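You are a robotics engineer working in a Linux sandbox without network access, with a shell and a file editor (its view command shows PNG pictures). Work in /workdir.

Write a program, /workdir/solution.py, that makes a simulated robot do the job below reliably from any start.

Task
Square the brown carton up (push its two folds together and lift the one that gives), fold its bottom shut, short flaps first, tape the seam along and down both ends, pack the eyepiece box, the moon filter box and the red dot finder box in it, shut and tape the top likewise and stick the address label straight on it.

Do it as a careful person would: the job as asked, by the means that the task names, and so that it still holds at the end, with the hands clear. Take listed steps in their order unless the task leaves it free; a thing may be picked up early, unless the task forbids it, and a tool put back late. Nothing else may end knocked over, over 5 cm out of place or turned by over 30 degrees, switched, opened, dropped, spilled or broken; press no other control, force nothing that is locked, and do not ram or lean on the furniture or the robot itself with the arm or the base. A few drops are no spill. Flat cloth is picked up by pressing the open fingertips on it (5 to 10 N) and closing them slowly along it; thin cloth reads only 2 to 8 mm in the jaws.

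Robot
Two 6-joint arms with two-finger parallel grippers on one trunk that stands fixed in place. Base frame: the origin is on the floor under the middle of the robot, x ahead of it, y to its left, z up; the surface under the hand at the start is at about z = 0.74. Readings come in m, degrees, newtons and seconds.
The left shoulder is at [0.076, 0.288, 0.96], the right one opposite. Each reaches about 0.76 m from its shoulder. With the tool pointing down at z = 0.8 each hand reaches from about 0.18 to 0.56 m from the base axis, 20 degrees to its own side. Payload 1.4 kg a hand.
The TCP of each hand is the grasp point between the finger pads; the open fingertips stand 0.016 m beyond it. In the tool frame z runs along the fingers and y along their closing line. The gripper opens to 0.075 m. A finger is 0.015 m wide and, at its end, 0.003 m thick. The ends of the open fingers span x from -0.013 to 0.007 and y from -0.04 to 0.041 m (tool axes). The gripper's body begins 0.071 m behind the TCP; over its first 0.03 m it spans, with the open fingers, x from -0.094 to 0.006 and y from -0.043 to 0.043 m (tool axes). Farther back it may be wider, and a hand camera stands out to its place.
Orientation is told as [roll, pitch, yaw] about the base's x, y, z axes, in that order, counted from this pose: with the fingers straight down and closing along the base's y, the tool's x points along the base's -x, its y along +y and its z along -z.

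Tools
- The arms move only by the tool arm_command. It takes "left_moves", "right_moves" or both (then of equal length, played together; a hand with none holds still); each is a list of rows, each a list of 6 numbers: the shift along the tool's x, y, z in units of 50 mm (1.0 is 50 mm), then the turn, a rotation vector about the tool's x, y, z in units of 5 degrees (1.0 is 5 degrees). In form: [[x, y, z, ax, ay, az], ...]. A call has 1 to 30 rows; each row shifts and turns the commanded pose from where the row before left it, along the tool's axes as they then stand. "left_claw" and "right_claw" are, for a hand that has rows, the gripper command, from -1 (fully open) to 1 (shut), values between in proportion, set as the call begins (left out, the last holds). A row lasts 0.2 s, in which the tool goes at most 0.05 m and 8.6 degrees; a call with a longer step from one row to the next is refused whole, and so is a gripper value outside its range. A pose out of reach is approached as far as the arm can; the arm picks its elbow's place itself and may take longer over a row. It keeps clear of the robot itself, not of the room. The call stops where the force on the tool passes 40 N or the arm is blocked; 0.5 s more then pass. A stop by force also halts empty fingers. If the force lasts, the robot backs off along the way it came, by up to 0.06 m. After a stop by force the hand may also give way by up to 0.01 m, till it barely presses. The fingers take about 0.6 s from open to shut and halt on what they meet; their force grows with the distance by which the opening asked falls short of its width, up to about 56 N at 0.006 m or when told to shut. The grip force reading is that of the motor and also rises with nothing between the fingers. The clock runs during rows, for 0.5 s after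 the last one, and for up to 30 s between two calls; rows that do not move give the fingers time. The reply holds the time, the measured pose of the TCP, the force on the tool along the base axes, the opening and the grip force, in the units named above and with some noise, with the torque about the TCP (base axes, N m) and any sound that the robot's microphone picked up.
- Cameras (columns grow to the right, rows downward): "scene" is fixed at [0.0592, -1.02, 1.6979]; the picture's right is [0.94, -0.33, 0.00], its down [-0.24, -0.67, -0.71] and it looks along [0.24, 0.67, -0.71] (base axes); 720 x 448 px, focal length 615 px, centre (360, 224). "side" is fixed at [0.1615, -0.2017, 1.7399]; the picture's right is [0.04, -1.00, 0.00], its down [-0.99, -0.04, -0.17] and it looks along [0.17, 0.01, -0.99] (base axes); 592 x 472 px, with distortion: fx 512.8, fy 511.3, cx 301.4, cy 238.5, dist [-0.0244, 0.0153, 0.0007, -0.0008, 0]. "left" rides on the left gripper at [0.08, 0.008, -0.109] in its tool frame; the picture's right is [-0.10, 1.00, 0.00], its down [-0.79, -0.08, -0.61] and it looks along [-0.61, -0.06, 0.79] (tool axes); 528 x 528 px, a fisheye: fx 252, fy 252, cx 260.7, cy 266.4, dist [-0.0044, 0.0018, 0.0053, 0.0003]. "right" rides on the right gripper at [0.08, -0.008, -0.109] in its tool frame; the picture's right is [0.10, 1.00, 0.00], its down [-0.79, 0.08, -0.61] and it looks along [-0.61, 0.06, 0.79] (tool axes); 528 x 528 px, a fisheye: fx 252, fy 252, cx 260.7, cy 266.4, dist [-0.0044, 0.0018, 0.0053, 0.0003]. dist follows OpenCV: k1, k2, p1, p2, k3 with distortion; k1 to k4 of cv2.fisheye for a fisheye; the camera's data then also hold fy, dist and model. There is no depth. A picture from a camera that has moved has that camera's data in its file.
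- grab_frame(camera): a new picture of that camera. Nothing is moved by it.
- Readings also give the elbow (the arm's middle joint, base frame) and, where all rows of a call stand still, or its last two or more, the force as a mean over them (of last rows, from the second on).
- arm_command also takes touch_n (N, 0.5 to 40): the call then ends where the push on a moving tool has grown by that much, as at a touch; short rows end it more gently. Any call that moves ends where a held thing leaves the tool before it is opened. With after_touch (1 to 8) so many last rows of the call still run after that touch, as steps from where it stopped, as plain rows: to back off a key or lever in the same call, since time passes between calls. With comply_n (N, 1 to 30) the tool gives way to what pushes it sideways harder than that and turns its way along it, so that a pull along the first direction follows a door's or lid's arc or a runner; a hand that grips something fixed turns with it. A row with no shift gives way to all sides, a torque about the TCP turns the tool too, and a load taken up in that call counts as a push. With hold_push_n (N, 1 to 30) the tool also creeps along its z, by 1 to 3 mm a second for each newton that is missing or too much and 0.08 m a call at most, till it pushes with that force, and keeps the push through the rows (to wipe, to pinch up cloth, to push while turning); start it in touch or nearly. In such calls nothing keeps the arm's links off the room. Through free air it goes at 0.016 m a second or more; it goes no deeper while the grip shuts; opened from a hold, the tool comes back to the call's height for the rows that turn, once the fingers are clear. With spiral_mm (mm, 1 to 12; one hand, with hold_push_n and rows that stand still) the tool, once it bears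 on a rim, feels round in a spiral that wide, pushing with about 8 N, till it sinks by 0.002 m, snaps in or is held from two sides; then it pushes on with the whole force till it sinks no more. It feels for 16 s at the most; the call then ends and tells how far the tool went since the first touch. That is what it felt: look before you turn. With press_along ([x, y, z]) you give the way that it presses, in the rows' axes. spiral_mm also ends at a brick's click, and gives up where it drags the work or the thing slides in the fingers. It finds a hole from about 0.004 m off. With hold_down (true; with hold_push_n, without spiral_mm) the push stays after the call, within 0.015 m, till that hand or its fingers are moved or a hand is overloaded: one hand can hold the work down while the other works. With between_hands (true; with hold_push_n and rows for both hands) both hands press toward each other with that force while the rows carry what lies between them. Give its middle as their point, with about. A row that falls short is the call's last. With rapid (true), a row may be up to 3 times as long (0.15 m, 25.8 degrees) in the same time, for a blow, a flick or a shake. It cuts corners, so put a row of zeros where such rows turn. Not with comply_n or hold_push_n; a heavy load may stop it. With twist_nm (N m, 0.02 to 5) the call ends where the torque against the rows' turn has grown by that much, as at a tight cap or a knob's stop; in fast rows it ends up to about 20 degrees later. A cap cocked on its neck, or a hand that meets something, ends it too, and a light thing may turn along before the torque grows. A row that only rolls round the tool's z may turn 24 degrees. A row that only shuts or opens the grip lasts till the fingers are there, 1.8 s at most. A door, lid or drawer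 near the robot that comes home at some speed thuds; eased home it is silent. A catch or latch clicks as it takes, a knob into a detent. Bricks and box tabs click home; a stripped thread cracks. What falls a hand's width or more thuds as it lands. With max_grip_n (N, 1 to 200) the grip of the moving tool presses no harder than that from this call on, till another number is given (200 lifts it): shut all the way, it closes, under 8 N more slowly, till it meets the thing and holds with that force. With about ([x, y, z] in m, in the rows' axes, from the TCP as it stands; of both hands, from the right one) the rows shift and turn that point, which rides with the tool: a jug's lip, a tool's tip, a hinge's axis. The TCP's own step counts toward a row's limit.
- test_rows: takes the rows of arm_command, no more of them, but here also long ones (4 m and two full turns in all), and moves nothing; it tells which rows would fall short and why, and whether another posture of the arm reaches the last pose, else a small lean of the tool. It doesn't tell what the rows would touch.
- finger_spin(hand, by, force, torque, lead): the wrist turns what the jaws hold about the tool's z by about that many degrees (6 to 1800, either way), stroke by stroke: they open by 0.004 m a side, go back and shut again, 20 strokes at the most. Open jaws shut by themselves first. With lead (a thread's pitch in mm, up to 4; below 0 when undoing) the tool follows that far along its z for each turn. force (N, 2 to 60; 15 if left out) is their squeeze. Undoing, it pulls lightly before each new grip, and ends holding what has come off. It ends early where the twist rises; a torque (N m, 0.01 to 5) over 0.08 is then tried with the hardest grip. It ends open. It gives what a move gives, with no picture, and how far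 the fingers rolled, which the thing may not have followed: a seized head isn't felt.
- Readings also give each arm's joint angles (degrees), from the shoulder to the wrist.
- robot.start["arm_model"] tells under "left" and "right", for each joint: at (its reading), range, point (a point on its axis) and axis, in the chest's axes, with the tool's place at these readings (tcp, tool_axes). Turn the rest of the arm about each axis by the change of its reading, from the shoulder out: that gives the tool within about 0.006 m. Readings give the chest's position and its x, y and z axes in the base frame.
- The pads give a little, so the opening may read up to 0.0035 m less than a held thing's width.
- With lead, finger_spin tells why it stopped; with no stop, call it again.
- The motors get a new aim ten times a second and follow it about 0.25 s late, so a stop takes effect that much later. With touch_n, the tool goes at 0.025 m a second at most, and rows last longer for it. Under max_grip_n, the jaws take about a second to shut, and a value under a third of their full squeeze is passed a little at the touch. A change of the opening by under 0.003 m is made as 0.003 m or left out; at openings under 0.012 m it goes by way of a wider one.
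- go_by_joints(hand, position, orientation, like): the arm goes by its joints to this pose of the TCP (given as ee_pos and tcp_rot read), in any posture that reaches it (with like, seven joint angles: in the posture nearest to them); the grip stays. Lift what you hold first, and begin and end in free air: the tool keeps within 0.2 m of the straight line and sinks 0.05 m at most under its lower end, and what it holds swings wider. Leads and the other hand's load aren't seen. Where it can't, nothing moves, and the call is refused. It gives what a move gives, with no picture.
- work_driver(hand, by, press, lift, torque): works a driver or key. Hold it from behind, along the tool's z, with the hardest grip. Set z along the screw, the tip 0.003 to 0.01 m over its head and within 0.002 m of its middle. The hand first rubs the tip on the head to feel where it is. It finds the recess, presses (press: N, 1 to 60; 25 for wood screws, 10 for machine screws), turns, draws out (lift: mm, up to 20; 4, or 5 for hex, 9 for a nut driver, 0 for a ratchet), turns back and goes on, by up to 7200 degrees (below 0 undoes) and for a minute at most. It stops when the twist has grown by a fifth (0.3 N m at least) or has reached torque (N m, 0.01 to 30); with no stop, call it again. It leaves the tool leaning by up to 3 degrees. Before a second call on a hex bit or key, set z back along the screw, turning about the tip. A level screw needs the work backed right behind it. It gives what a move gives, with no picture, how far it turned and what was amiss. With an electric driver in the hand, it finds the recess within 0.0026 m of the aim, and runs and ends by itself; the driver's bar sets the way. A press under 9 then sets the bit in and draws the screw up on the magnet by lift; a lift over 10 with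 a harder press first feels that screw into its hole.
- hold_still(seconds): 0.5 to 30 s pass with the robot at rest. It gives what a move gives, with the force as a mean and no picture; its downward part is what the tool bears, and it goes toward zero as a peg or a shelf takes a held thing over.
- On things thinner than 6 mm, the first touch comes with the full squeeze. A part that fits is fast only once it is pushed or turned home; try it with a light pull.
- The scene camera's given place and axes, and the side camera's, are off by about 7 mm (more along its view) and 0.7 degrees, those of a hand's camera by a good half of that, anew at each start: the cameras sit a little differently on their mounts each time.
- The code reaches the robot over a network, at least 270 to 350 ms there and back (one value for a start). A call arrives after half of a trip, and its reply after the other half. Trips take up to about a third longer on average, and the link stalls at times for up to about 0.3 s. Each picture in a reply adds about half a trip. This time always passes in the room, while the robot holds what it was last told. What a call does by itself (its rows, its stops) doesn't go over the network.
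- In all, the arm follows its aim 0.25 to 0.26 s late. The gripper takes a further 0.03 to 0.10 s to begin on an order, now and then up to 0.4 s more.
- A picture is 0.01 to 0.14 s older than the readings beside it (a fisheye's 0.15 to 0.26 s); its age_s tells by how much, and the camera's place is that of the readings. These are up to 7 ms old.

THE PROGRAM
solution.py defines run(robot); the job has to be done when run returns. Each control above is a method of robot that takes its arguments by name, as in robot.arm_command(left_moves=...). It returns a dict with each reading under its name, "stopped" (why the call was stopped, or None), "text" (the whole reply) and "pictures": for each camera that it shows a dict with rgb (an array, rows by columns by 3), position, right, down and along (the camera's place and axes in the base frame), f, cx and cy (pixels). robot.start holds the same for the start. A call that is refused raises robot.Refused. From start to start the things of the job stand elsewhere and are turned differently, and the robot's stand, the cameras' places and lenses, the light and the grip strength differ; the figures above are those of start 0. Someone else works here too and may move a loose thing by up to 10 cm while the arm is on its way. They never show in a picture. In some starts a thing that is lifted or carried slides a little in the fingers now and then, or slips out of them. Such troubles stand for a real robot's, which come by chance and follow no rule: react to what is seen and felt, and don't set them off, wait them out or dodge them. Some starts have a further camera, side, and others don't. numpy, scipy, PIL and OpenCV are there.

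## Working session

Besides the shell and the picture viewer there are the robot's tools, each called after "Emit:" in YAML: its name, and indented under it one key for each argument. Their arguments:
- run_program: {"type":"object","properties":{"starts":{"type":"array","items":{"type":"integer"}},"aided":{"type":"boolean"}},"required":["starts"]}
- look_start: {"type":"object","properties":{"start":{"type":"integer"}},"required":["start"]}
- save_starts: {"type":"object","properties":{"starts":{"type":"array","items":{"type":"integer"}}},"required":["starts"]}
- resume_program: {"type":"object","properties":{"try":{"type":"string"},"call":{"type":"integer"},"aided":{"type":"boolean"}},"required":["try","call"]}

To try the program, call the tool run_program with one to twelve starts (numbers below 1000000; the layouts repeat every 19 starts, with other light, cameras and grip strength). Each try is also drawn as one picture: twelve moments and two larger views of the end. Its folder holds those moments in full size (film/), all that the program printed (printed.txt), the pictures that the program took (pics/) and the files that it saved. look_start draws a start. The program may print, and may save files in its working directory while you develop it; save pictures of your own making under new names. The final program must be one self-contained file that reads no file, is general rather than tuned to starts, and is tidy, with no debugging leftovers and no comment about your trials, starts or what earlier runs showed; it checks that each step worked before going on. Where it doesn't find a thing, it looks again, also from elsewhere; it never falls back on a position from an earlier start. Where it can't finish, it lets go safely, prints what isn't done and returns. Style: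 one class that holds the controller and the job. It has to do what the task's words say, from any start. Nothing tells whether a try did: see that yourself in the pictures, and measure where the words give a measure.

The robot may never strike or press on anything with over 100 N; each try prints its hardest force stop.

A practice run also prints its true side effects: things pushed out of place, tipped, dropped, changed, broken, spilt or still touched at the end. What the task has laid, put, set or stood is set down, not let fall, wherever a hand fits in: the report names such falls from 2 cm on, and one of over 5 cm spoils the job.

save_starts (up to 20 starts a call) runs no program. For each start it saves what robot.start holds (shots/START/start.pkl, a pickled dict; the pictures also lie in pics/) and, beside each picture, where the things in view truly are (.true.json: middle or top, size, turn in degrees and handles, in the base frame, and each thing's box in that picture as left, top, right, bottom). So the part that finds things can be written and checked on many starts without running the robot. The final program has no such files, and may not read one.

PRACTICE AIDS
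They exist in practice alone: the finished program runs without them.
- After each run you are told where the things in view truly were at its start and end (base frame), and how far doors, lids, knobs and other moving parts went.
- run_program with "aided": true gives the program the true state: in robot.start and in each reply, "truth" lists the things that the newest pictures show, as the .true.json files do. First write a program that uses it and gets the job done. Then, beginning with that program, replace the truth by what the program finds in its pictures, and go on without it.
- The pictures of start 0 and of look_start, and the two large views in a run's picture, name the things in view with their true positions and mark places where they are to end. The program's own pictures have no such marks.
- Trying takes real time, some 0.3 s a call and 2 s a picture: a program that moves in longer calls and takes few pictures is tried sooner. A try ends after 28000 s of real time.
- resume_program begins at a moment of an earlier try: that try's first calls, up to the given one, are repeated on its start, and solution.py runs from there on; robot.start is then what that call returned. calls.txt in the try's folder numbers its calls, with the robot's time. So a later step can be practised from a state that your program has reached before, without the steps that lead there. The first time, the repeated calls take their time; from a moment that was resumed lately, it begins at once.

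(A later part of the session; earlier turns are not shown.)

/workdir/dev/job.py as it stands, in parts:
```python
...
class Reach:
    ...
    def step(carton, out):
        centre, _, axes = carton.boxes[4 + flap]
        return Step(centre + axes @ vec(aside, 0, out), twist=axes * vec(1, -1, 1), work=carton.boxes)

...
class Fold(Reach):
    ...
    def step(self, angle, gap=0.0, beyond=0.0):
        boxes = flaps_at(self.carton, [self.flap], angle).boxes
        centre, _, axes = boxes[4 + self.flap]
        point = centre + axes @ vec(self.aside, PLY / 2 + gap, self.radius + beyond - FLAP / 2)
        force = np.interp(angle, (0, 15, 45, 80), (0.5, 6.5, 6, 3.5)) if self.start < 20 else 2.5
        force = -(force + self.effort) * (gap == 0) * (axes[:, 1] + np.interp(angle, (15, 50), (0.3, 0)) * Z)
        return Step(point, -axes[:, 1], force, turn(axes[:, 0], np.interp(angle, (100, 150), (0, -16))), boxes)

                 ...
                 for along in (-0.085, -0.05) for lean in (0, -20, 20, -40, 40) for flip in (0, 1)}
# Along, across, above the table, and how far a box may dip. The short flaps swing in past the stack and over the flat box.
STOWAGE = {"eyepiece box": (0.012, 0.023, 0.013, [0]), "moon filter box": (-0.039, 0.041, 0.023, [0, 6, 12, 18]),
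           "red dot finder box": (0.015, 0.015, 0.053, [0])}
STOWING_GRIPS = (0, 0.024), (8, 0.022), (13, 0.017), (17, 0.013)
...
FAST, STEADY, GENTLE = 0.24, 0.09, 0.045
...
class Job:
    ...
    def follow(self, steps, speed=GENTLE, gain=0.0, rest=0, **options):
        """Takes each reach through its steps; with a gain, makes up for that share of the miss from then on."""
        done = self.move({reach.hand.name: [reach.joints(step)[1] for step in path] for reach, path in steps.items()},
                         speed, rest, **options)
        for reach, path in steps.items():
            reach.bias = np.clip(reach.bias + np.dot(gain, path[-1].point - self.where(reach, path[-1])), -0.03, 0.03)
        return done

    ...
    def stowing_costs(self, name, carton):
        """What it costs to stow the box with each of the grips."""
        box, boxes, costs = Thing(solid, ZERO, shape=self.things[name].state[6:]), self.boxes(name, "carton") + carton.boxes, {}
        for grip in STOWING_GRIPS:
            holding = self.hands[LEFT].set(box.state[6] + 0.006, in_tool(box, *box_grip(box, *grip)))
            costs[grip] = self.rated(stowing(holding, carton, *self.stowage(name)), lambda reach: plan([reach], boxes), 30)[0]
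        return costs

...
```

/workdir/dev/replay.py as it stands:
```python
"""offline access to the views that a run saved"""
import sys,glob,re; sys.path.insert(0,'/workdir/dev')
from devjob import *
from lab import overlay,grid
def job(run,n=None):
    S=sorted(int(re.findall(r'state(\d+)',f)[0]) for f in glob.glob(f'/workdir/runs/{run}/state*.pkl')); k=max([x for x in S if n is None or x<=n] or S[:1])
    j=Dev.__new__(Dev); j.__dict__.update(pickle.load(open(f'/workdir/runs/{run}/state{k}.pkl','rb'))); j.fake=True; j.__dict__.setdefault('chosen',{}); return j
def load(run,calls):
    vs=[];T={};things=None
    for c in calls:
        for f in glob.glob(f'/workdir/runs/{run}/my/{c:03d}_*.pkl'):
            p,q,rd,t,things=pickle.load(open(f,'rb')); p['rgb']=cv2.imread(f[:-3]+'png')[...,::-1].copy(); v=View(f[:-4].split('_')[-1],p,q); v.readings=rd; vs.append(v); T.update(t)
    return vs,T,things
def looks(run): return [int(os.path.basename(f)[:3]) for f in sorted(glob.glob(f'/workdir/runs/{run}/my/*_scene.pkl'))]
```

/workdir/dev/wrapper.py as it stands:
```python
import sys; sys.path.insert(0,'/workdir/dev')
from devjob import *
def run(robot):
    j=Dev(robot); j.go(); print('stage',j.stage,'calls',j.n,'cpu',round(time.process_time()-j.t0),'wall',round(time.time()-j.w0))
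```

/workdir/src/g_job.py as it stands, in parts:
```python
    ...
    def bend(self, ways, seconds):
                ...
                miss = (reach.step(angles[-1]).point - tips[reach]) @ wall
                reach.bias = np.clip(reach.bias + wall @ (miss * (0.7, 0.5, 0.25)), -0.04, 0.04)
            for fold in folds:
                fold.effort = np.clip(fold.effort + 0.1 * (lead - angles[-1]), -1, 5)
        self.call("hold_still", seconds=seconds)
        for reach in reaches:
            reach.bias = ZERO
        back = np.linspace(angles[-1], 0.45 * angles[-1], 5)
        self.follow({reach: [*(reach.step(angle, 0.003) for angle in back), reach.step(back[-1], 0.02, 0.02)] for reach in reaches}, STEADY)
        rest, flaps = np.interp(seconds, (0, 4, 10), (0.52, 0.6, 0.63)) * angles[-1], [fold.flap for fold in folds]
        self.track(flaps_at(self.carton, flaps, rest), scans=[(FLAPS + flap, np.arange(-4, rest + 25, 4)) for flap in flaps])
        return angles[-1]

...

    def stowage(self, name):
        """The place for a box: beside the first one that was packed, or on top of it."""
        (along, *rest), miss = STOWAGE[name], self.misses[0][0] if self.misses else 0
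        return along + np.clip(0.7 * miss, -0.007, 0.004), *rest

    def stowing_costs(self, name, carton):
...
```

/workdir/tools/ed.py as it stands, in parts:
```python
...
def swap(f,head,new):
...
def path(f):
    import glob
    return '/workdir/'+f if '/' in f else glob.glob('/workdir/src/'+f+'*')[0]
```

```bash
cd /workdir; cat dev/dryrun.py | head -40; cat > /tmp/c1.py <<'E'
import sys,pickle; sys.path.insert(0,'/workdir/dev')
from replay import *
import job as J
for run in sys.argv[1:]:
    n=[int(l.split()[1]) for l in open(f'/workdir/runs/{run}/trace.txt') if l.startswith('==') and l.split()[2]=='7'][0]
    j=job(run,n); o=run
    for name,als in (("moon filter box",(-.039,-.041,-.044)),("red dot finder box",(.015,.003)),("eyepiece box",(.012,.010))):
        o+=' | '+name[:3]
        for a in als:
            old=J.STOWAGE[name]; J.STOWAGE[name]=(a,*old[1:]); j.misses=[]
            o+=f' {min(j.stowing_costs(name,j.carton).values()):.1f}'; J.STOWAGE[name]=old
    print(o,flush=True)
E
(python /tmp/c1.py 081_start171 081_start173 081_start175 081_start176 081_start178 081_start172 > /tmp/o1 2>&1 & python /tmp/c1.py 081_start179 081_start180 081_start183 081_start184 081_start187 081_start188 > /tmp/o2 2>&1; wait); cat /tmp/o1 /tmp/o2
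```

```text
"""python dev/dryrun.py LAYOUTS[:AFTER_STAGE] [LAST] - kinematic dry run"""
import sys; sys.path.insert(0,'/workdir/dev')
from fake import *; from devjob import *
def dry(n,stage):
    j=pickle.load(open(f'/tmp/dry/{n}_{stage}.pkl','rb')); j.__dict__.setdefault('chosen',{}); j.__dict__.setdefault('misses',[]); return j
if __name__=='__main__':
  for a in sys.argv[1].split(','):
    n,*st=map(int,a.split(':'))
    print('LAYOUT',n); j=dry(n,st[0]) if st else Dev(Fake(n)); j.t0=time.process_time(); ok=j.go(None,int(sys.argv[2]) if len(sys.argv)>2 else 99); print('->',ok,j.stage,round(j.reading['time']),j.n,round(time.process_time()-j.t0),flush=True)
081_start171 | moo 5.5 5.5 5.5 | red 0.8 2.2 | eye 0.8 0.8
081_start173 | moo 0.4 0.4 0.4 | red 0.2 0.2 | eye 0.2 0.2
081_start175 | moo 0.6 0.6 0.6 | red 0.2 0.2 | eye 0.2 0.2
081_start176 | moo 0.8 1.1 1.4 | red 0.2 0.2 | eye 0.2 0.2
081_start178 | moo 4.0 3.9 3.9 | red 2.2 2.0 | eye 1.9 1.9
081_start172 | moo 11.5 11.5 11.4 | red 5.0 6.2 | eye 4.7 4.6
081_start179 | moo 0.3 0.3 0.3 | red 0.2 0.2 | eye 0.2 0.2
081_start180 | moo 1.3 1.3 1.3 | red 0.2 0.2 | eye 0.2 0.2
081_start183 | moo 1.1 1.0 1.0 | red 0.2 0.2 | eye 0.2 0.2
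081_start184 | moo 1.0 1.0 1.0 | red 0.2 0.2 | eye 0.2 0.2
081_start187 | moo 0.9 1.0 1.1 | red 0.2 0.2 | eye 0.2 0.2
081_start188 | moo 1.0 1.0 1.0 | red 0.2 0.2 | eye 0.2 0.2
```

```bash
cd /workdir; cp -r src /tmp/src_082; python - <<'E'
import sys; sys.path.insert(0,'tools'); from ed import *
sub('e','(0.012, 0.023, 0.013, [0]), "moon filter box": (-0.039,','(0.009, 0.023, 0.013, [0]), "moon filter box": (-0.042,')
sub('e','(0.015, 0.015, 0.053, [0])','(0.002, 0.015, 0.053, [0])')
sub('e','The short flaps swing in past the stack and over the flat box.','The short flaps clear the stack only in the middle.')
swap('g','def stowage','''    def stowage(self, name):
        """The place for a box. The second one keeps its distance from where the first has come to lie."""
        (along, *rest), miss = STOWAGE[name], self.misses[0][0] if len(self.misses) == 1 else 0
        return along + np.clip(0.7 * miss, -0.007, 0.004), *rest
''')
sub('g','''        self.follow({reach: [*(reach.step(angle, 0.003) for angle in back), reach.step(back[-1], 0.02, 0.02)] for reach in reaches}, STEADY)
''','''        retreat = {reach: [*(reach.step(angle, 0.003) for angle in back), reach.step(back[-1], 0.02, 0.02)] for reach in reaches}
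        if not self.follow(retreat, STEADY):
            self.follow(retreat, STEADY)
''')
E
python dev/build.py; grep -n -A5 "def stowage" src/g_job.py; time tools/dry.sh 0:5,1:5,10:5,7:5 14:5,15:5,17:5,11:5 11 420
```

```text
396:    def stowage(self, name):
397-        """The place for a box. The second one keeps its distance from where the first has come to lie."""
398-        (along, *rest), miss = STOWAGE[name], self.misses[0][0] if len(self.misses) == 1 else 0
399-        return along + np.clip(0.7 * miss, -0.007, 0.004), *rest
400-
401-    def stowing_costs(self, name, carton):

 0 swing to 490,-180,818 y-70 take l6.9 take l4.3 shift from 340,-190,793 y105 swing to 420,-165,793 y125 -> True 11 650 421 65 
 1 swing to 490,-200,818 y-70 take l8.7 lower_ l5.0 take l5.7 lower_ l4.2 shift from 400,-170,793 y105 swing to 420,-210,793 y121 -> True 11 706 446 30 
 10 swing to 490,-180,818 y-70 shift from 360,-150,793 y105 swing to 400,-165,793 y125 -> True 11 631 399 41 
 7 swing to 520,-160,818 y-90 stand_ l4.1 r0.4 shift from 480,-50,793 y125 swing to 480,-120,793 y133 bend l0.1 r4.7 -> True 11 632 392 67 
 14 swing to 475,-160,818 y-90 take l6.3 take l14.1 shift from 360,-110,793 y115 swing to 360,-135,793 y125 -> True 11 683 437 103 
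 15 swing to 475,-200,818 y-90 take l7.1 lower_ l4.1 shift from 300,-210,793 y105 swing to 380,-150,793 y125 -> True 11 643 406 42 
 17 swing to 490,-140,818 y-80 -> True 11 615 397 67 
 11 swing to 490,-120,818 y-70 stand_ l4.1 r0.5 bend r5.1 l0.4 bend l0.1 r5.8 -> True 11 619 378 29 
real	4m3.495s
user	7m24.022s
sys	0m0.500s
```

```bash
cd /workdir; cp dev/wrapper.py solution.py; cat dev/inject.json
```

```text
{}
```

Emit:
run_program:
  starts: [209,210,211,212,213,214,215,216,217,218,219,220]
  aided: true

```text
start 209: the program ran to its end; ended at 1166 s after 639 calls; force stops 0; side effects: none; picture: runs/084_start209/film.png
truly, at the start (base frame, m): brown carton middle [0.328, -0.199, 0.742], turned -67.0 degrees; eyepiece box middle [0.395, 0.116, 0.771], turned -128.0 degrees; brown carton inside top [0.287, -0.217, 0.818], turned -67.0 degrees; moon filter box middle [0.352, 0.061, 0.761], turned -128.0 degrees; red dot finder box middle [0.309, 0.006, 0.769], turned -128.0 degrees; address label middle [0.515, 0.108, 0.815], turned -92.0 degrees; brown carton left wall middle [0.316, -0.172, 0.748], turned to 2.0 degrees (shut 90.0, open 0.0); goods board middle [0.352, 0.061, 0.744], turned -128.0 degrees; brown carton front top flap middle [0.409, -0.164, 0.742], turned to 0.0 degrees (shut 90.0, open 0.0); brown carton left top flap middle [0.394, -0.138, 0.748], turned to 0.0 degrees (shut 90.0, open 0.0); brown carton back wall middle [0.388, -0.337, 0.751], turned to 178.0 degrees (shut 90.0, open 0.0); brown carton back top flap middle [0.469, -0.302, 0.751], turned to 0.0 degrees (shut 90.0, open 0.0); brown carton left bottom flap middle [0.238, -0.206, 0.748], turned to 0.0 degrees (shut 90.0, open 0.0); brown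 carton front bottom flap middle [0.246, -0.235, 0.742], turned to 0.0 degrees (shut 90.0, open 0.0); brown carton back bottom flap middle [0.306, -0.372, 0.751], turned to 0.0 degrees (shut 90.0, open 0.0); brown carton right top flap middle [0.478, -0.331, 0.744], turned to -0.0 degrees (shut 90.0, open 0.0)
truly, at the end (base frame, m): brown carton middle [0.488, -0.105, 0.792], turned -59.0 degrees; brown carton inside top [0.422, -0.144, 0.748], turned -59.0 degrees; red dot finder box middle [0.441, -0.141, 0.807], turned 122.0 degrees; address label middle [0.399, -0.155, 0.845], turned -150.0 degrees; red tape gun middle [0.397, -0.504, 0.769], turned -5.0 degrees; brown carton right top flap middle [0.457, -0.206, 0.839], turned to 90.0 degrees (shut 90.0, open 0.0); brown carton back top flap middle [0.392, -0.169, 0.843], turned to 90.2 degrees (shut 90.0, open 0.0); brown carton back wall middle [0.359, -0.189, 0.792], turned to 92.6 degrees (shut 90.0, open 0.0); brown carton right wall middle [0.478, -0.238, 0.792], turned to 87.4 degrees (shut 90.0, open 0.0); goods board middle [0.352, 0.061, 0.744], turned -128.0 degrees; brown carton front top flap middle [0.455, -0.124, 0.843], turned to 90.3 degrees (shut 90.0, open 0.0); label feeder middle [0.541, 0.107, 0.777], turned -91.0 degrees; brown carton left top flap middle [0.39, -0.087, 0.839], turned to 90.4 degrees (shut 90.0, open 0.0); brown carton back bottom flap middle [0.392, -0.169, 0.742], turned to 90.0 degrees (shut 90.0, open 0.0); brown carton left wall middle [0.368, -0.055, 0.792], turned to 87.4 degrees (shut 90.0, open 0.0); brown carton front bottom flap middle [0.455, -0.124, 0.742], turned to 90.0 degrees (shut 90.0, open 0.0)
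truly, parts that move: brown carton left wall turns from 90 (shut) to 0 (open) degrees: 2 at the start, 2 to 135 on the way, 87.4 at the end; brown carton front top flap turns from 90 (shut) to 0 (open) degrees: 0 at the start, -3.3 to 90.3 on the way, 90.3 at the end; brown carton left top flap turns from 90 (shut) to 0 (open) degrees: 0 at the start, 0 to 150 on the way, 90.4 at the end; brown carton back wall turns from 90 (shut) to 0 (open) degrees: 178 at the start, 45 to 178 on the way, 92.6 at the end; brown carton back top flap turns from 90 (shut) to 0 (open) degrees: 0 at the start, -1.5 to 90.3 on the way, 90.2 at the end; brown carton left bottom flap turns from 90 (shut) to 0 (open) degrees: 0 at the start, 0 to 149.8 on the way, 89.7 at the end; brown carton front bottom flap turns from 90 (shut) to 0 (open) degrees: 0 at the start, -5 to 90.4 on the way, 90 at the end; brown carton back bottom flap turns from 90 (shut) to 0 (open) degrees: 0 at the start, -9.3 to 90.3 on the way, 90 at the end
Trying to fold the long bottom flaps: a flap is not folded far enough.
   at 163
  label sc0.77 skew -0.3 at 5,26,53 true skew -1.0 z845,845
stage 17 calls 639 cpu 174 wall 1699

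start 210: the program ran to its end; ended at 779 s after 444 calls; force stops 1, the hardest at 40 N; side effects: none; picture: runs/084_start210/film.png
truly, at the start (base frame, m): brown carton middle [0.409, -0.209, 0.742], turned -77.0 degrees; eyepiece box middle [0.487, 0.023, 0.771], turned 121.0 degrees; brown carton inside top [0.366, -0.219, 0.818], turned -77.0 degrees; moon filter box middle [0.451, 0.083, 0.761], turned 121.0 degrees; red dot finder box middle [0.415, 0.143, 0.769], turned 121.0 degrees; address label middle [0.626, 0.132, 0.815], turned -101.0 degrees; brown carton front bottom flap middle [0.323, -0.229, 0.742], turned to 0.0 degrees (shut 90.0, open 0.0); brown carton left bottom flap middle [0.32, -0.199, 0.748], turned to 0.0 degrees (shut 90.0, open 0.0); brown carton back bottom flap middle [0.356, -0.375, 0.751], turned to 0.0 degrees (shut 90.0, open 0.0); brown carton left wall middle [0.403, -0.18, 0.748], turned to 2.0 degrees (shut 90.0, open 0.0); brown carton back wall middle [0.443, -0.356, 0.751], turned to 178.0 degrees (shut 90.0, open 0.0); brown carton left top flap middle [0.485, -0.161, 0.748], turned to 0.0 degrees (shut 90.0, open 0.0); brown carton front top flap middle [0.496, -0.19, 0.742], turned to 0.0 degrees (shut 90.0, open 0.0); brown carton back top flap middle [0.529, -0.336, 0.751], turned to 0.0 degrees (shut 90.0, open 0.0); goods board middle [0.451, 0.083, 0.744], turned 121.0 degrees; red tape gun middle [0.524, -0.507, 0.769], turned -11.0 degrees
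truly, at the end (base frame, m): brown carton middle [0.307, -0.254, 0.866], turned -48.0 degrees; eyepiece box middle [0.487, 0.023, 0.771], turned 121.0 degrees; brown carton inside top [0.364, -0.203, 0.911], turned -48.0 degrees; moon filter box middle [0.451, 0.083, 0.761], turned 121.0 degrees; red dot finder box middle [0.415, 0.143, 0.769], turned 121.0 degrees; address label middle [0.626, 0.132, 0.815], turned -101.0 degrees; brown carton back wall middle [0.426, -0.157, 0.866], turned to 92.5 degrees (shut 90.0, open 0.0); brown carton right wall middle [0.437, -0.285, 0.866], turned to 87.5 degrees (shut 90.0, open 0.0); brown carton back top flap middle [0.425, -0.157, 0.778], turned to 1.4 degrees (shut 90.0, open 0.0); brown carton right top flap middle [0.436, -0.285, 0.782], turned to 1.1 degrees (shut 90.0, open 0.0); brown carton right bottom flap middle [0.413, -0.256, 0.914], turned to 88.7 degrees (shut 90.0, open 0.0); brown carton back bottom flap middle [0.404, -0.176, 0.942], turned to 50.2 degrees (shut 90.0, open 0.0); red tape gun middle [0.6, -0.536, 0.79], turned 142.0 degrees; brown carton left bottom flap middle [0.319, -0.155, 0.913], turned to 89.8 degrees (shut 90.0, open 0.0); brown carton front bottom flap middle [0.327, -0.236, 0.944], turned to 45.5 degrees (shut 90.0, open 0.0); brown carton front top flap middle [0.306, -0.254, 0.778], turned to -0.3 degrees (shut 90.0, open 0.0)
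truly, parts that move: brown carton front bottom flap turns from 90 (shut) to 0 (open) degrees: 0 at the start, -3.4 to 83.3 on the way, 45.5 at the end; brown carton left bottom flap turns from 90 (shut) to 0 (open) degrees: 0 at the start, -0.7 to 149.4 on the way, 89.8 at the end; brown carton back bottom flap turns from 90 (shut) to 0 (open) degrees: 0 at the start, -3 to 90.3 on the way, 50.2 at the end; brown carton left wall turns from 90 (shut) to 0 (open) degrees: 2 at the start, 2 to 135 on the way, 87.5 at the end; brown carton back wall turns from 90 (shut) to 0 (open) degrees: 178 at the start, 45 to 178 on the way, 92.5 at the end; brown carton left top flap turns from 90 (shut) to 0 (open) degrees: 0 at the start, 0 to 0 on the way, 0 at the end; brown carton front top flap turns from 90 (shut) to 0 (open) degrees: 0 at the start, -0.6 to 3.2 on the way, -0.3 at the end; brown carton back top flap turns from 90 (shut) to 0 (open) degrees: 0 at the start, -0.6 to 2.1 on the way, 1.4 at the end
Trying to fold the long bottom flaps: a flap is not folded far enough.
   at 190
Trying to fold the long bottom flaps: a flap is not folded far enough.
   at 209
Trying to fold the long bottom flaps: a flap is not folded far enough.
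   at 238
Trying to fold the long bottom flaps: a flap is not folded far enough.
   at 264
Trying to tape the bottom: the gun slipped out of the fingers.
   at 343
Trying to tape the bottom: the gun was lost from sight.
   at 363
Trying to tape the bottom: the gun was lost from sight.
   at 379
Trying to tape the bottom: the gun was lost from sight.
   at 395
Trying to tape the bottom: the gun was lost from sight.
   at 411
Trying to tape the bottom: the gun was lost from sight.
   at 427
Trying to tape the bottom: the gun was lost from sight.
   at 443
UNFINISHED 5 tape the bottom
stage 4 calls 444 cpu 152 wall 1126

start 211: the program ran to its end; ended at 1092 s after 594 calls; force stops 0; side effects: none; picture: runs/084_start211/film.png
truly, at the start (base frame, m): brown carton middle [0.363, -0.044, 0.742], turned -88.0 degrees; eyepiece box middle [0.427, 0.162, 0.771], turned 168.0 degrees; brown carton inside top [0.318, -0.045, 0.818], turned -88.0 degrees; moon filter box middle [0.358, 0.176, 0.761], turned 168.0 degrees; red dot finder box middle [0.29, 0.19, 0.769], turned 168.0 degrees; address label middle [0.543, 0.246, 0.815], turned -101.0 degrees; brown carton left wall middle [0.362, -0.014, 0.748], turned to 2.0 degrees (shut 90.0, open 0.0); brown carton left bottom flap middle [0.277, -0.016, 0.748], turned to 0.0 degrees (shut 90.0, open 0.0); brown carton front bottom flap middle [0.274, -0.047, 0.742], turned to 0.0 degrees (shut 90.0, open 0.0); brown carton back wall middle [0.367, -0.194, 0.751], turned to 178.0 degrees (shut 90.0, open 0.0); brown carton back bottom flap middle [0.278, -0.196, 0.751], turned to 0.0 degrees (shut 90.0, open 0.0); goods board middle [0.358, 0.176, 0.744], turned 168.0 degrees; brown carton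 left top flap middle [0.447, -0.011, 0.748], turned to 0.0 degrees (shut 90.0, open 0.0); brown carton front top flap middle [0.452, -0.041, 0.742], turned to 0.0 degrees (shut 90.0, open 0.0); brown carton back top flap middle [0.456, -0.191, 0.751], turned to 0.0 degrees (shut 90.0, open 0.0); label feeder middle [0.568, 0.241, 0.777], turned -101.0 degrees
truly, at the end (base frame, m): brown carton middle [0.436, -0.062, 0.792], turned -63.0 degrees; eyepiece box middle [0.389, -0.076, 0.765], turned 118.0 degrees; moon filter box middle [0.432, -0.119, 0.76], turned 121.0 degrees; red dot finder box middle [0.372, -0.084, 0.807], turned 117.0 degrees; address label middle [0.39, -0.079, 0.845], turned -151.0 degrees; red tape gun middle [0.389, -0.438, 0.769], turned -8.0 degrees; goods board middle [0.358, 0.176, 0.744], turned 168.0 degrees; brown carton right top flap middle [0.4, -0.156, 0.839], turned to 89.8 degrees (shut 90.0, open 0.0); brown carton right wall middle [0.416, -0.19, 0.792], turned to 91.7 degrees (shut 90.0, open 0.0); label feeder middle [0.568, 0.241, 0.777], turned -101.0 degrees; brown carton left top flap middle [0.334, -0.035, 0.838], turned to 91.7 degrees (shut 90.0, open 0.0); brown carton left wall middle [0.318, 0.0, 0.792], turned to 91.7 degrees (shut 90.0, open 0.0); brown carton back top flap middle [0.332, -0.111, 0.843], turned to 90.1 degrees (shut 90.0, open 0.0); brown carton back wall middle [0.298, -0.129, 0.792], turned to 88.3 degrees (shut 90.0, open 0.0); brown carton front top flap middle [0.402, -0.08, 0.843], turned to 89.9 degrees (shut 90.0, open 0.0); brown carton left bottom flap middle [0.334, -0.035, 0.745], turned to 89.7 degrees (shut 90.0, open 0.0)
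truly, parts that move: brown carton left wall turns from 90 (shut) to 0 (open) degrees: 2 at the start, 2 to 135 on the way, 91.7 at the end; brown carton left bottom flap turns from 90 (shut) to 0 (open) degrees: 0 at the start, -0.1 to 145.8 on the way, 89.7 at the end; brown carton front bottom flap turns from 90 (shut) to 0 (open) degrees: 0 at the start, -4.2 to 90.3 on the way, 90 at the end; brown carton back wall turns from 90 (shut) to 0 (open) degrees: 178 at the start, 45 to 178 on the way, 88.3 at the end; brown carton back bottom flap turns from 90 (shut) to 0 (open) degrees: 0 at the start, -5.4 to 90.2 on the way, 90 at the end; brown carton left top flap turns from 90 (shut) to 0 (open) degrees: 0 at the start, -1.4 to 152.1 on the way, 91.7 at the end; brown carton front top flap turns from 90 (shut) to 0 (open) degrees: 0 at the start, -1.9 to 89.9 on the way, 89.9 at the end; brown carton back top flap turns from 90 (shut) to 0 (open) degrees: 0 at the start, -0.7 to 90.4 on the way, 90.1 at the end
Trying to fold the short top flaps: a flap is not folded far enough.
   at 386
  label sc0.87 skew 1.7 at 6,-29,53 true skew 2.0 z845,845
stage 17 calls 594 cpu 121 wall 1449

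start 212: the program ran to its end; ended at 1150 s after 622 calls; force stops 0; side effects: none; picture: runs/084_start212/film.png
truly, at the start (base frame, m): brown carton middle [0.39, -0.07, 0.742], turned -90.0 degrees; eyepiece box middle [0.329, 0.115, 0.771], turned 93.0 degrees; brown carton inside top [0.345, -0.07, 0.818], turned -90.0 degrees; moon filter box middle [0.325, 0.185, 0.761], turned 93.0 degrees; red dot finder box middle [0.321, 0.255, 0.769], turned 93.0 degrees; address label middle [0.514, 0.21, 0.815], turned -90.0 degrees; brown carton left bottom flap middle [0.305, -0.04, 0.748], turned to 0.0 degrees (shut 90.0, open 0.0); goods board middle [0.325, 0.185, 0.744], turned 93.0 degrees; brown carton front bottom flap middle [0.301, -0.07, 0.742], turned to 0.0 degrees (shut 90.0, open 0.0); brown carton left wall middle [0.39, -0.04, 0.748], turned to 2.0 degrees (shut 90.0, open 0.0); brown carton back bottom flap middle [0.301, -0.22, 0.751], turned to 0.0 degrees (shut 90.0, open 0.0); label feeder middle [0.54, 0.21, 0.777], turned -90.0 degrees; brown carton back wall middle [0.39, -0.22, 0.751], turned to 178.0 degrees (shut 90.0, open 0.0); brown carton right bottom flap middle [0.305, -0.25, 0.744], turned to -0.0 degrees (shut 90.0, open 0.0); brown carton left top flap middle [0.475, -0.04, 0.748], turned to 0.0 degrees (shut 90.0, open 0.0); brown carton front top flap middle [0.479, -0.07, 0.742], turned to 0.0 degrees (shut 90.0, open 0.0)
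truly, at the end (base frame, m): brown carton middle [0.425, -0.077, 0.792], turned -59.0 degrees; eyepiece box middle [0.368, -0.093, 0.767], turned -58.0 degrees; brown carton inside top [0.359, -0.116, 0.748], turned -59.0 degrees; moon filter box middle [0.417, -0.132, 0.76], turned -62.0 degrees; red dot finder box middle [0.369, -0.107, 0.809], turned -59.0 degrees; address label middle [0.37, -0.099, 0.845], turned -150.0 degrees; red tape gun middle [0.41, -0.393, 0.769], turned -1.0 degrees; goods board middle [0.325, 0.185, 0.744], turned 93.0 degrees; brown carton right top flap middle [0.394, -0.172, 0.839], turned to 90.0 degrees (shut 90.0, open 0.0); brown carton right wall middle [0.413, -0.205, 0.792], turned to 92.0 degrees (shut 90.0, open 0.0); brown carton back top flap middle [0.323, -0.132, 0.843], turned to 90.1 degrees (shut 90.0, open 0.0); label feeder middle [0.541, 0.21, 0.777], turned -90.0 degrees; brown carton back wall middle [0.29, -0.151, 0.792], turned to 88.0 degrees (shut 90.0, open 0.0); brown carton front top flap middle [0.392, -0.096, 0.843], turned to 90.3 degrees (shut 90.0, open 0.0); brown carton left top flap middle [0.321, -0.056, 0.837], turned to 93.1 degrees (shut 90.0, open 0.0); brown carton left wall middle [0.302, -0.022, 0.792], turned to 92.0 degrees (shut 90.0, open 0.0)
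truly, parts that move: brown carton left bottom flap turns from 90 (shut) to 0 (open) degrees: 0 at the start, 0 to 152.9 on the way, 89.7 at the end; brown carton front bottom flap turns from 90 (shut) to 0 (open) degrees: 0 at the start, -2.6 to 90.4 on the way, 90 at the end; brown carton left wall turns from 90 (shut) to 0 (open) degrees: 2 at the start, 2 to 135 on the way, 92 at the end; brown carton back bottom flap turns from 90 (shut) to 0 (open) degrees: 0 at the start, -10.4 to 90.4 on the way, 90 at the end; brown carton back wall turns from 90 (shut) to 0 (open) degrees: 178 at the start, 45 to 178 on the way, 88 at the end; brown carton right bottom flap turns from 90 (shut) to 0 (open) degrees: -0 at the start, -0 to 148 on the way, 89.7 at the end; brown carton left top flap turns from 90 (shut) to 0 (open) degrees: 0 at the start, 0 to 154.4 on the way, 93.1 at the end; brown carton front top flap turns from 90 (shut) to 0 (open) degrees: 0 at the start, -3 to 90.4 on the way, 90.3 at the end
Trying to pack the moon filter box: the moon filter box slipped out of the fingers.
   at 318
Trying to pack the moon filter box: the moon filter box slipped out of the fingers.
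   at 360
  label sc0.92 skew -1.0 at 6,-18,53 true skew -1.0 z845,845
stage 17 calls 622 cpu 134 wall 1473

start 213: the program ran to its end; ended at 1189 s after 637 calls; force stops 1, the hardest at 40 N; side effects: none; picture: runs/084_start213/film.png
truly, at the start (base frame, m): brown carton middle [0.44, -0.12, 0.742], turned -90.0 degrees; eyepiece box middle [0.439, 0.325, 0.771], turned -99.0 degrees; brown carton inside top [0.395, -0.12, 0.818], turned -90.0 degrees; moon filter box middle [0.428, 0.256, 0.761], turned -99.0 degrees; red dot finder box middle [0.417, 0.187, 0.769], turned -99.0 degrees; address label middle [0.564, 0.16, 0.815], turned -90.0 degrees; goods board middle [0.428, 0.256, 0.744], turned -99.0 degrees; brown carton left bottom flap middle [0.355, -0.09, 0.748], turned to 0.0 degrees (shut 90.0, open 0.0); brown carton front bottom flap middle [0.351, -0.12, 0.742], turned to 0.0 degrees (shut 90.0, open 0.0); brown carton left wall middle [0.44, -0.09, 0.748], turned to 2.0 degrees (shut 90.0, open 0.0); brown carton back bottom flap middle [0.351, -0.27, 0.751], turned to 0.0 degrees (shut 90.0, open 0.0); brown carton right bottom flap middle [0.355, -0.3, 0.744], turned to -0.0 degrees (shut 90.0, open 0.0); label feeder middle [0.59, 0.16, 0.777], turned -90.0 degrees; brown carton back wall middle [0.44, -0.27, 0.751], turned to 178.0 degrees (shut 90.0, open 0.0); brown carton left top flap middle [0.525, -0.09, 0.748], turned to 0.0 degrees (shut 90.0, open 0.0); brown carton front top flap middle [0.529, -0.12, 0.742], turned to 0.0 degrees (shut 90.0, open 0.0)
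truly, at the end (base frame, m): brown carton middle [0.455, -0.005, 0.792], turned -53.0 degrees; brown carton inside top [0.394, -0.051, 0.748], turned -53.0 degrees; moon filter box middle [0.462, -0.071, 0.76], turned 128.0 degrees; red dot finder box middle [0.407, -0.04, 0.807], turned 126.0 degrees; address label middle [0.42, -0.039, 0.845], turned -143.0 degrees; goods board middle [0.428, 0.256, 0.744], turned -99.0 degrees; red tape gun middle [0.459, -0.44, 0.769], turned -1.0 degrees; brown carton left top flap middle [0.356, 0.003, 0.839], turned to 90.0 degrees (shut 90.0, open 0.0); brown carton left wall middle [0.332, 0.032, 0.792], turned to 87.4 degrees (shut 90.0, open 0.0); brown carton front top flap middle [0.425, -0.028, 0.843], turned to 90.3 degrees (shut 90.0, open 0.0); brown carton right top flap middle [0.435, -0.109, 0.839], turned to 90.0 degrees (shut 90.0, open 0.0); brown carton back top flap middle [0.367, -0.079, 0.843], turned to 90.1 degrees (shut 90.0, open 0.0); brown carton right wall middle [0.459, -0.139, 0.792], turned to 87.4 degrees (shut 90.0, open 0.0); brown carton back wall middle [0.336, -0.102, 0.792], turned to 92.6 degrees (shut 90.0, open 0.0); label feeder middle [0.59, 0.16, 0.777], turned -90.0 degrees; brown carton left bottom flap middle [0.356, 0.003, 0.747], turned to 92.1 degrees (shut 90.0, open 0.0)
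truly, parts that move: brown carton left bottom flap turns from 90 (shut) to 0 (open) degrees: 0 at the start, 0 to 157.8 on the way, 92.1 at the end; brown carton front bottom flap turns from 90 (shut) to 0 (open) degrees: 0 at the start, -3.2 to 90.4 on the way, 90 at the end; brown carton left wall turns from 90 (shut) to 0 (open) degrees: 2 at the start, 2 to 135 on the way, 87.4 at the end; brown carton back bottom flap turns from 90 (shut) to 0 (open) degrees: 0 at the start, -6.4 to 90.4 on the way, 90 at the end; brown carton right bottom flap turns from 90 (shut) to 0 (open) degrees: -0 at the start, -0.1 to 147.7 on the way, 89.7 at the end; brown carton back wall turns from 90 (shut) to 0 (open) degrees: 178 at the start, 45 to 178 on the way, 92.6 at the end; brown carton left top flap turns from 90 (shut) to 0 (open) degrees: 0 at the start, 0 to 146.5 on the way, 90 at the end; brown carton front top flap turns from 90 (shut) to 0 (open) degrees: 0 at the start, -2.4 to 90.3 on the way, 90.3 at the end
Trying to fold the long bottom flaps: a flap is not folded far enough.
   at 164
  label sc0.92 skew 0.6 at -3,-27,53 true skew 0.0 z845,846
stage 17 calls 637 cpu 135 wall 1472

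start 214: the program ran to its end; ended at 1053 s after 562 calls; force stops 0; side effects: none; picture: runs/084_start214/film.png
truly, at the start (base frame, m): brown carton middle [0.406, -0.152, 0.742], turned -72.0 degrees; eyepiece box middle [0.453, 0.121, 0.771], turned 122.0 degrees; brown carton inside top [0.363, -0.166, 0.819], turned -72.0 degrees; moon filter box middle [0.416, 0.18, 0.761], turned 122.0 degrees; red dot finder box middle [0.379, 0.239, 0.769], turned 122.0 degrees; address label middle [0.59, 0.117, 0.815], turned -75.0 degrees; goods board middle [0.416, 0.18, 0.744], turned 122.0 degrees; brown carton left bottom flap middle [0.316, -0.149, 0.748], turned to 0.0 degrees (shut 90.0, open 0.0); brown carton front bottom flap middle [0.321, -0.179, 0.742], turned to -0.0 degrees (shut 90.0, open 0.0); brown carton left wall middle [0.397, -0.123, 0.748], turned to 2.0 degrees (shut 90.0, open 0.0); brown carton left top flap middle [0.477, -0.097, 0.748], turned to 0.0 degrees (shut 90.0, open 0.0); brown carton back bottom flap middle [0.368, -0.322, 0.751], turned to 0.0 degrees (shut 90.0, open 0.0); brown carton front top flap middle [0.49, -0.124, 0.742], turned to -0.0 degrees (shut 90.0, open 0.0); brown carton back wall middle [0.452, -0.294, 0.751], turned to 178.0 degrees (shut 90.0, open 0.0); label feeder middle [0.615, 0.123, 0.777], turned -75.0 degrees; brown carton back top flap middle [0.537, -0.267, 0.751], turned to 0.0 degrees (shut 90.0, open 0.0)
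truly, at the end (base frame, m): brown carton middle [0.453, -0.004, 0.792], turned -35.0 degrees; brown carton inside top [0.409, -0.067, 0.748], turned -35.0 degrees; moon filter box middle [0.428, -0.124, 0.76], turned 144.0 degrees; red dot finder box middle [0.401, -0.076, 0.807], turned 145.0 degrees; address label middle [0.388, -0.082, 0.845], turned -125.0 degrees; goods board middle [0.416, 0.18, 0.744], turned 122.0 degrees; red tape gun middle [0.455, -0.509, 0.769], turned 8.0 degrees; brown carton left top flap middle [0.353, -0.028, 0.839], turned to 90.6 degrees (shut 90.0, open 0.0); brown carton left wall middle [0.321, -0.006, 0.792], turned to 90.0 degrees (shut 90.0, open 0.0); brown carton front top flap middle [0.431, -0.036, 0.843], turned to 90.2 degrees (shut 90.0, open 0.0); brown carton back top flap middle [0.387, -0.099, 0.843], turned to 90.2 degrees (shut 90.0, open 0.0); brown carton back wall middle [0.365, -0.13, 0.792], turned to 90.0 degrees (shut 90.0, open 0.0); brown carton right top flap middle [0.465, -0.106, 0.839], turned to 89.9 degrees (shut 90.0, open 0.0); brown carton left bottom flap middle [0.353, -0.028, 0.745], turned to 89.7 degrees (shut 90.0, open 0.0); label feeder middle [0.616, 0.123, 0.777], turned -75.0 degrees; brown carton right wall middle [0.496, -0.129, 0.792], turned to 90.0 degrees (shut 90.0, open 0.0)
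truly, parts that move: brown carton left bottom flap turns from 90 (shut) to 0 (open) degrees: 0 at the start, 0 to 150.4 on the way, 89.7 at the end; brown carton front bottom flap turns from 90 (shut) to 0 (open) degrees: -0 at the start, -3.2 to 90.4 on the way, 90 at the end; brown carton left wall turns from 90 (shut) to 0 (open) degrees: 2 at the start, 2 to 135 on the way, 90 at the end; brown carton left top flap turns from 90 (shut) to 0 (open) degrees: 0 at the start, 0 to 150.3 on the way, 90.6 at the end; brown carton back bottom flap turns from 90 (shut) to 0 (open) degrees: 0 at the start, -6.2 to 90.4 on the way, 90 at the end; brown carton front top flap turns from 90 (shut) to 0 (open) degrees: -0 at the start, -3.1 to 90.3 on the way, 90.2 at the end; brown carton back wall turns from 90 (shut) to 0 (open) degrees: 178 at the start, 45 to 178 on the way, 90 at the end; brown carton back top flap turns from 90 (shut) to 0 (open) degrees: 0 at the start, -0.8 to 90.4 on the way, 90.2 at the end
  label sc0.84 skew -1.1 at 8,22,53 true skew 0.0 z845,845
stage 17 calls 562 cpu 133 wall 1526

start 215: the program ran to its end; ended at 1141 s after 618 calls; force stops 0; side effects: none; picture: runs/084_start215/film.png
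truly, at the start (base frame, m): eyepiece box middle [0.384, 0.072, 0.771], turned 167.0 degrees; brown carton inside top [0.345, -0.17, 0.818], turned -90.0 degrees; moon filter box middle [0.316, 0.088, 0.761], turned 167.0 degrees; red dot finder box middle [0.248, 0.104, 0.769], turned 167.0 degrees; address label middle [0.514, 0.11, 0.815], turned -90.0 degrees; brown carton left bottom flap middle [0.305, -0.14, 0.748], turned to 0.0 degrees (shut 90.0, open 0.0); brown carton front bottom flap middle [0.301, -0.17, 0.742], turned to 0.0 degrees (shut 90.0, open 0.0); brown carton left wall middle [0.39, -0.14, 0.748], turned to 2.0 degrees (shut 90.0, open 0.0); goods board middle [0.316, 0.088, 0.744], turned 167.0 degrees; brown carton back bottom flap middle [0.301, -0.32, 0.751], turned to 0.0 degrees (shut 90.0, open 0.0); brown carton left top flap middle [0.475, -0.14, 0.748], turned to 0.0 degrees (shut 90.0, open 0.0); brown carton front top flap middle [0.479, -0.17, 0.742], turned to 0.0 degrees (shut 90.0, open 0.0); brown carton back wall middle [0.39, -0.32, 0.751], turned to 178.0 degrees (shut 90.0, open 0.0); brown carton right bottom flap middle [0.305, -0.35, 0.744], turned to -0.0 degrees (shut 90.0, open 0.0); brown carton right wall middle [0.39, -0.35, 0.744], turned to 2.0 degrees (shut 90.0, open 0.0); brown carton back top flap middle [0.479, -0.32, 0.751], turned to 0.0 degrees (shut 90.0, open 0.0)
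truly, at the end (base frame, m): brown carton middle [0.444, -0.124, 0.792], turned -51.0 degrees; eyepiece box middle [0.397, -0.151, 0.767], turned 134.0 degrees; brown carton inside top [0.385, -0.173, 0.748], turned -51.0 degrees; moon filter box middle [0.451, -0.185, 0.76], turned 129.0 degrees; red dot finder box middle [0.4, -0.162, 0.809], turned -49.0 degrees; address label middle [0.394, -0.151, 0.845], turned -142.0 degrees; brown carton back top flap middle [0.352, -0.194, 0.843], turned to 90.0 degrees (shut 90.0, open 0.0); brown carton right top flap middle [0.428, -0.223, 0.839], turned to 90.0 degrees (shut 90.0, open 0.0); red tape gun middle [0.405, -0.491, 0.769], turned 0.0 degrees; brown carton back wall middle [0.322, -0.218, 0.792], turned to 88.3 degrees (shut 90.0, open 0.0); brown carton right wall middle [0.451, -0.254, 0.792], turned to 91.7 degrees (shut 90.0, open 0.0); brown carton front top flap middle [0.415, -0.148, 0.843], turned to 90.3 degrees (shut 90.0, open 0.0); goods board middle [0.316, 0.088, 0.744], turned 167.0 degrees; brown carton left top flap middle [0.339, -0.118, 0.837], turned to 93.9 degrees (shut 90.0, open 0.0); brown carton back bottom flap middle [0.352, -0.194, 0.742], turned to 90.0 degrees (shut 90.0, open 0.0); label feeder middle [0.54, 0.11, 0.777], turned -90.0 degrees
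truly, parts that move: brown carton left bottom flap turns from 90 (shut) to 0 (open) degrees: 0 at the start, 0 to 153.5 on the way, 89.7 at the end; brown carton front bottom flap turns from 90 (shut) to 0 (open) degrees: 0 at the start, -1.1 to 90.4 on the way, 90 at the end; brown carton left wall turns from 90 (shut) to 0 (open) degrees: 2 at the start, 2 to 135 on the way, 91.7 at the end; brown carton back bottom flap turns from 90 (shut) to 0 (open) degrees: 0 at the start, -9.3 to 90.4 on the way, 90 at the end; brown carton left top flap turns from 90 (shut) to 0 (open) degrees: 0 at the start, 0 to 155.5 on the way, 93.9 at the end; brown carton front top flap turns from 90 (shut) to 0 (open) degrees: 0 at the start, -2.1 to 90.4 on the way, 90.3 at the end; brown carton back wall turns from 90 (shut) to 0 (open) degrees: 178 at the start, 45 to 178 on the way, 88.3 at the end; brown carton right bottom flap turns from 90 (shut) to 0 (open) degrees: -0 at the start, -0 to 146 on the way, 89.7 at the end
  label sc0.90 skew -0.5 at 9,-20,53 true skew -1.0 z845,846
stage 17 calls 618 cpu 146 wall 1612

start 216: the program ran to its end; ended at 1258 s after 667 calls; force stops 0; side effects: none; picture: runs/084_start216/film.png
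truly, at the start (base frame, m): eyepiece box middle [0.462, 0.297, 0.771], turned -101.0 degrees; brown carton inside top [0.454, -0.111, 0.818], turned -75.0 degrees; moon filter box middle [0.449, 0.228, 0.761], turned -101.0 degrees; red dot finder box middle [0.436, 0.159, 0.769], turned -101.0 degrees; address label middle [0.611, 0.138, 0.815], turned -60.0 degrees; brown carton left bottom flap middle [0.407, -0.092, 0.748], turned to 0.0 degrees (shut 90.0, open 0.0); brown carton front bottom flap middle [0.411, -0.122, 0.742], turned to 0.0 degrees (shut 90.0, open 0.0); brown carton left wall middle [0.489, -0.07, 0.748], turned to 2.0 degrees (shut 90.0, open 0.0); goods board middle [0.449, 0.228, 0.744], turned -101.0 degrees; brown carton back bottom flap middle [0.449, -0.267, 0.751], turned to 0.0 degrees (shut 90.0, open 0.0); brown carton left top flap middle [0.571, -0.048, 0.748], turned to 0.0 degrees (shut 90.0, open 0.0); brown carton right bottom flap middle [0.461, -0.295, 0.744], turned to -0.0 degrees (shut 90.0, open 0.0); brown carton back wall middle [0.535, -0.244, 0.751], turned to 178.0 degrees (shut 90.0, open 0.0); brown carton front top flap middle [0.583, -0.076, 0.742], turned to 0.0 degrees (shut 90.0, open 0.0); brown carton right wall middle [0.543, -0.273, 0.744], turned to 2.0 degrees (shut 90.0, open 0.0); label feeder middle [0.633, 0.151, 0.777], turned -60.0 degrees
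truly, at the end (base frame, m): brown carton middle [0.513, -0.046, 0.792], turned -39.0 degrees; eyepiece box middle [0.447, -0.113, 0.767], turned -40.0 degrees; brown carton inside top [0.465, -0.106, 0.748], turned -39.0 degrees; moon filter box middle [0.478, -0.168, 0.76], turned -38.0 degrees; red dot finder box middle [0.462, -0.114, 0.808], turned -40.0 degrees; address label middle [0.444, -0.122, 0.845], turned -130.0 degrees; goods board middle [0.449, 0.228, 0.744], turned -101.0 degrees; brown carton back top flap middle [0.443, -0.138, 0.843], turned to 90.2 degrees (shut 90.0, open 0.0); brown carton back wall middle [0.419, -0.168, 0.792], turned to 91.5 degrees (shut 90.0, open 0.0); brown carton right top flap middle [0.519, -0.151, 0.839], turned to 89.9 degrees (shut 90.0, open 0.0); brown carton left top flap middle [0.413, -0.063, 0.836], turned to 94.0 degrees (shut 90.0, open 0.0); brown carton left wall middle [0.383, -0.04, 0.792], turned to 88.5 degrees (shut 90.0, open 0.0); red tape gun middle [0.575, -0.523, 0.769], turned 0.0 degrees; brown carton right wall middle [0.549, -0.174, 0.792], turned to 88.5 degrees (shut 90.0, open 0.0); brown carton back bottom flap middle [0.443, -0.138, 0.742], turned to 90.0 degrees (shut 90.0, open 0.0); brown carton front top flap middle [0.489, -0.076, 0.843], turned to 90.3 degrees (shut 90.0, open 0.0)
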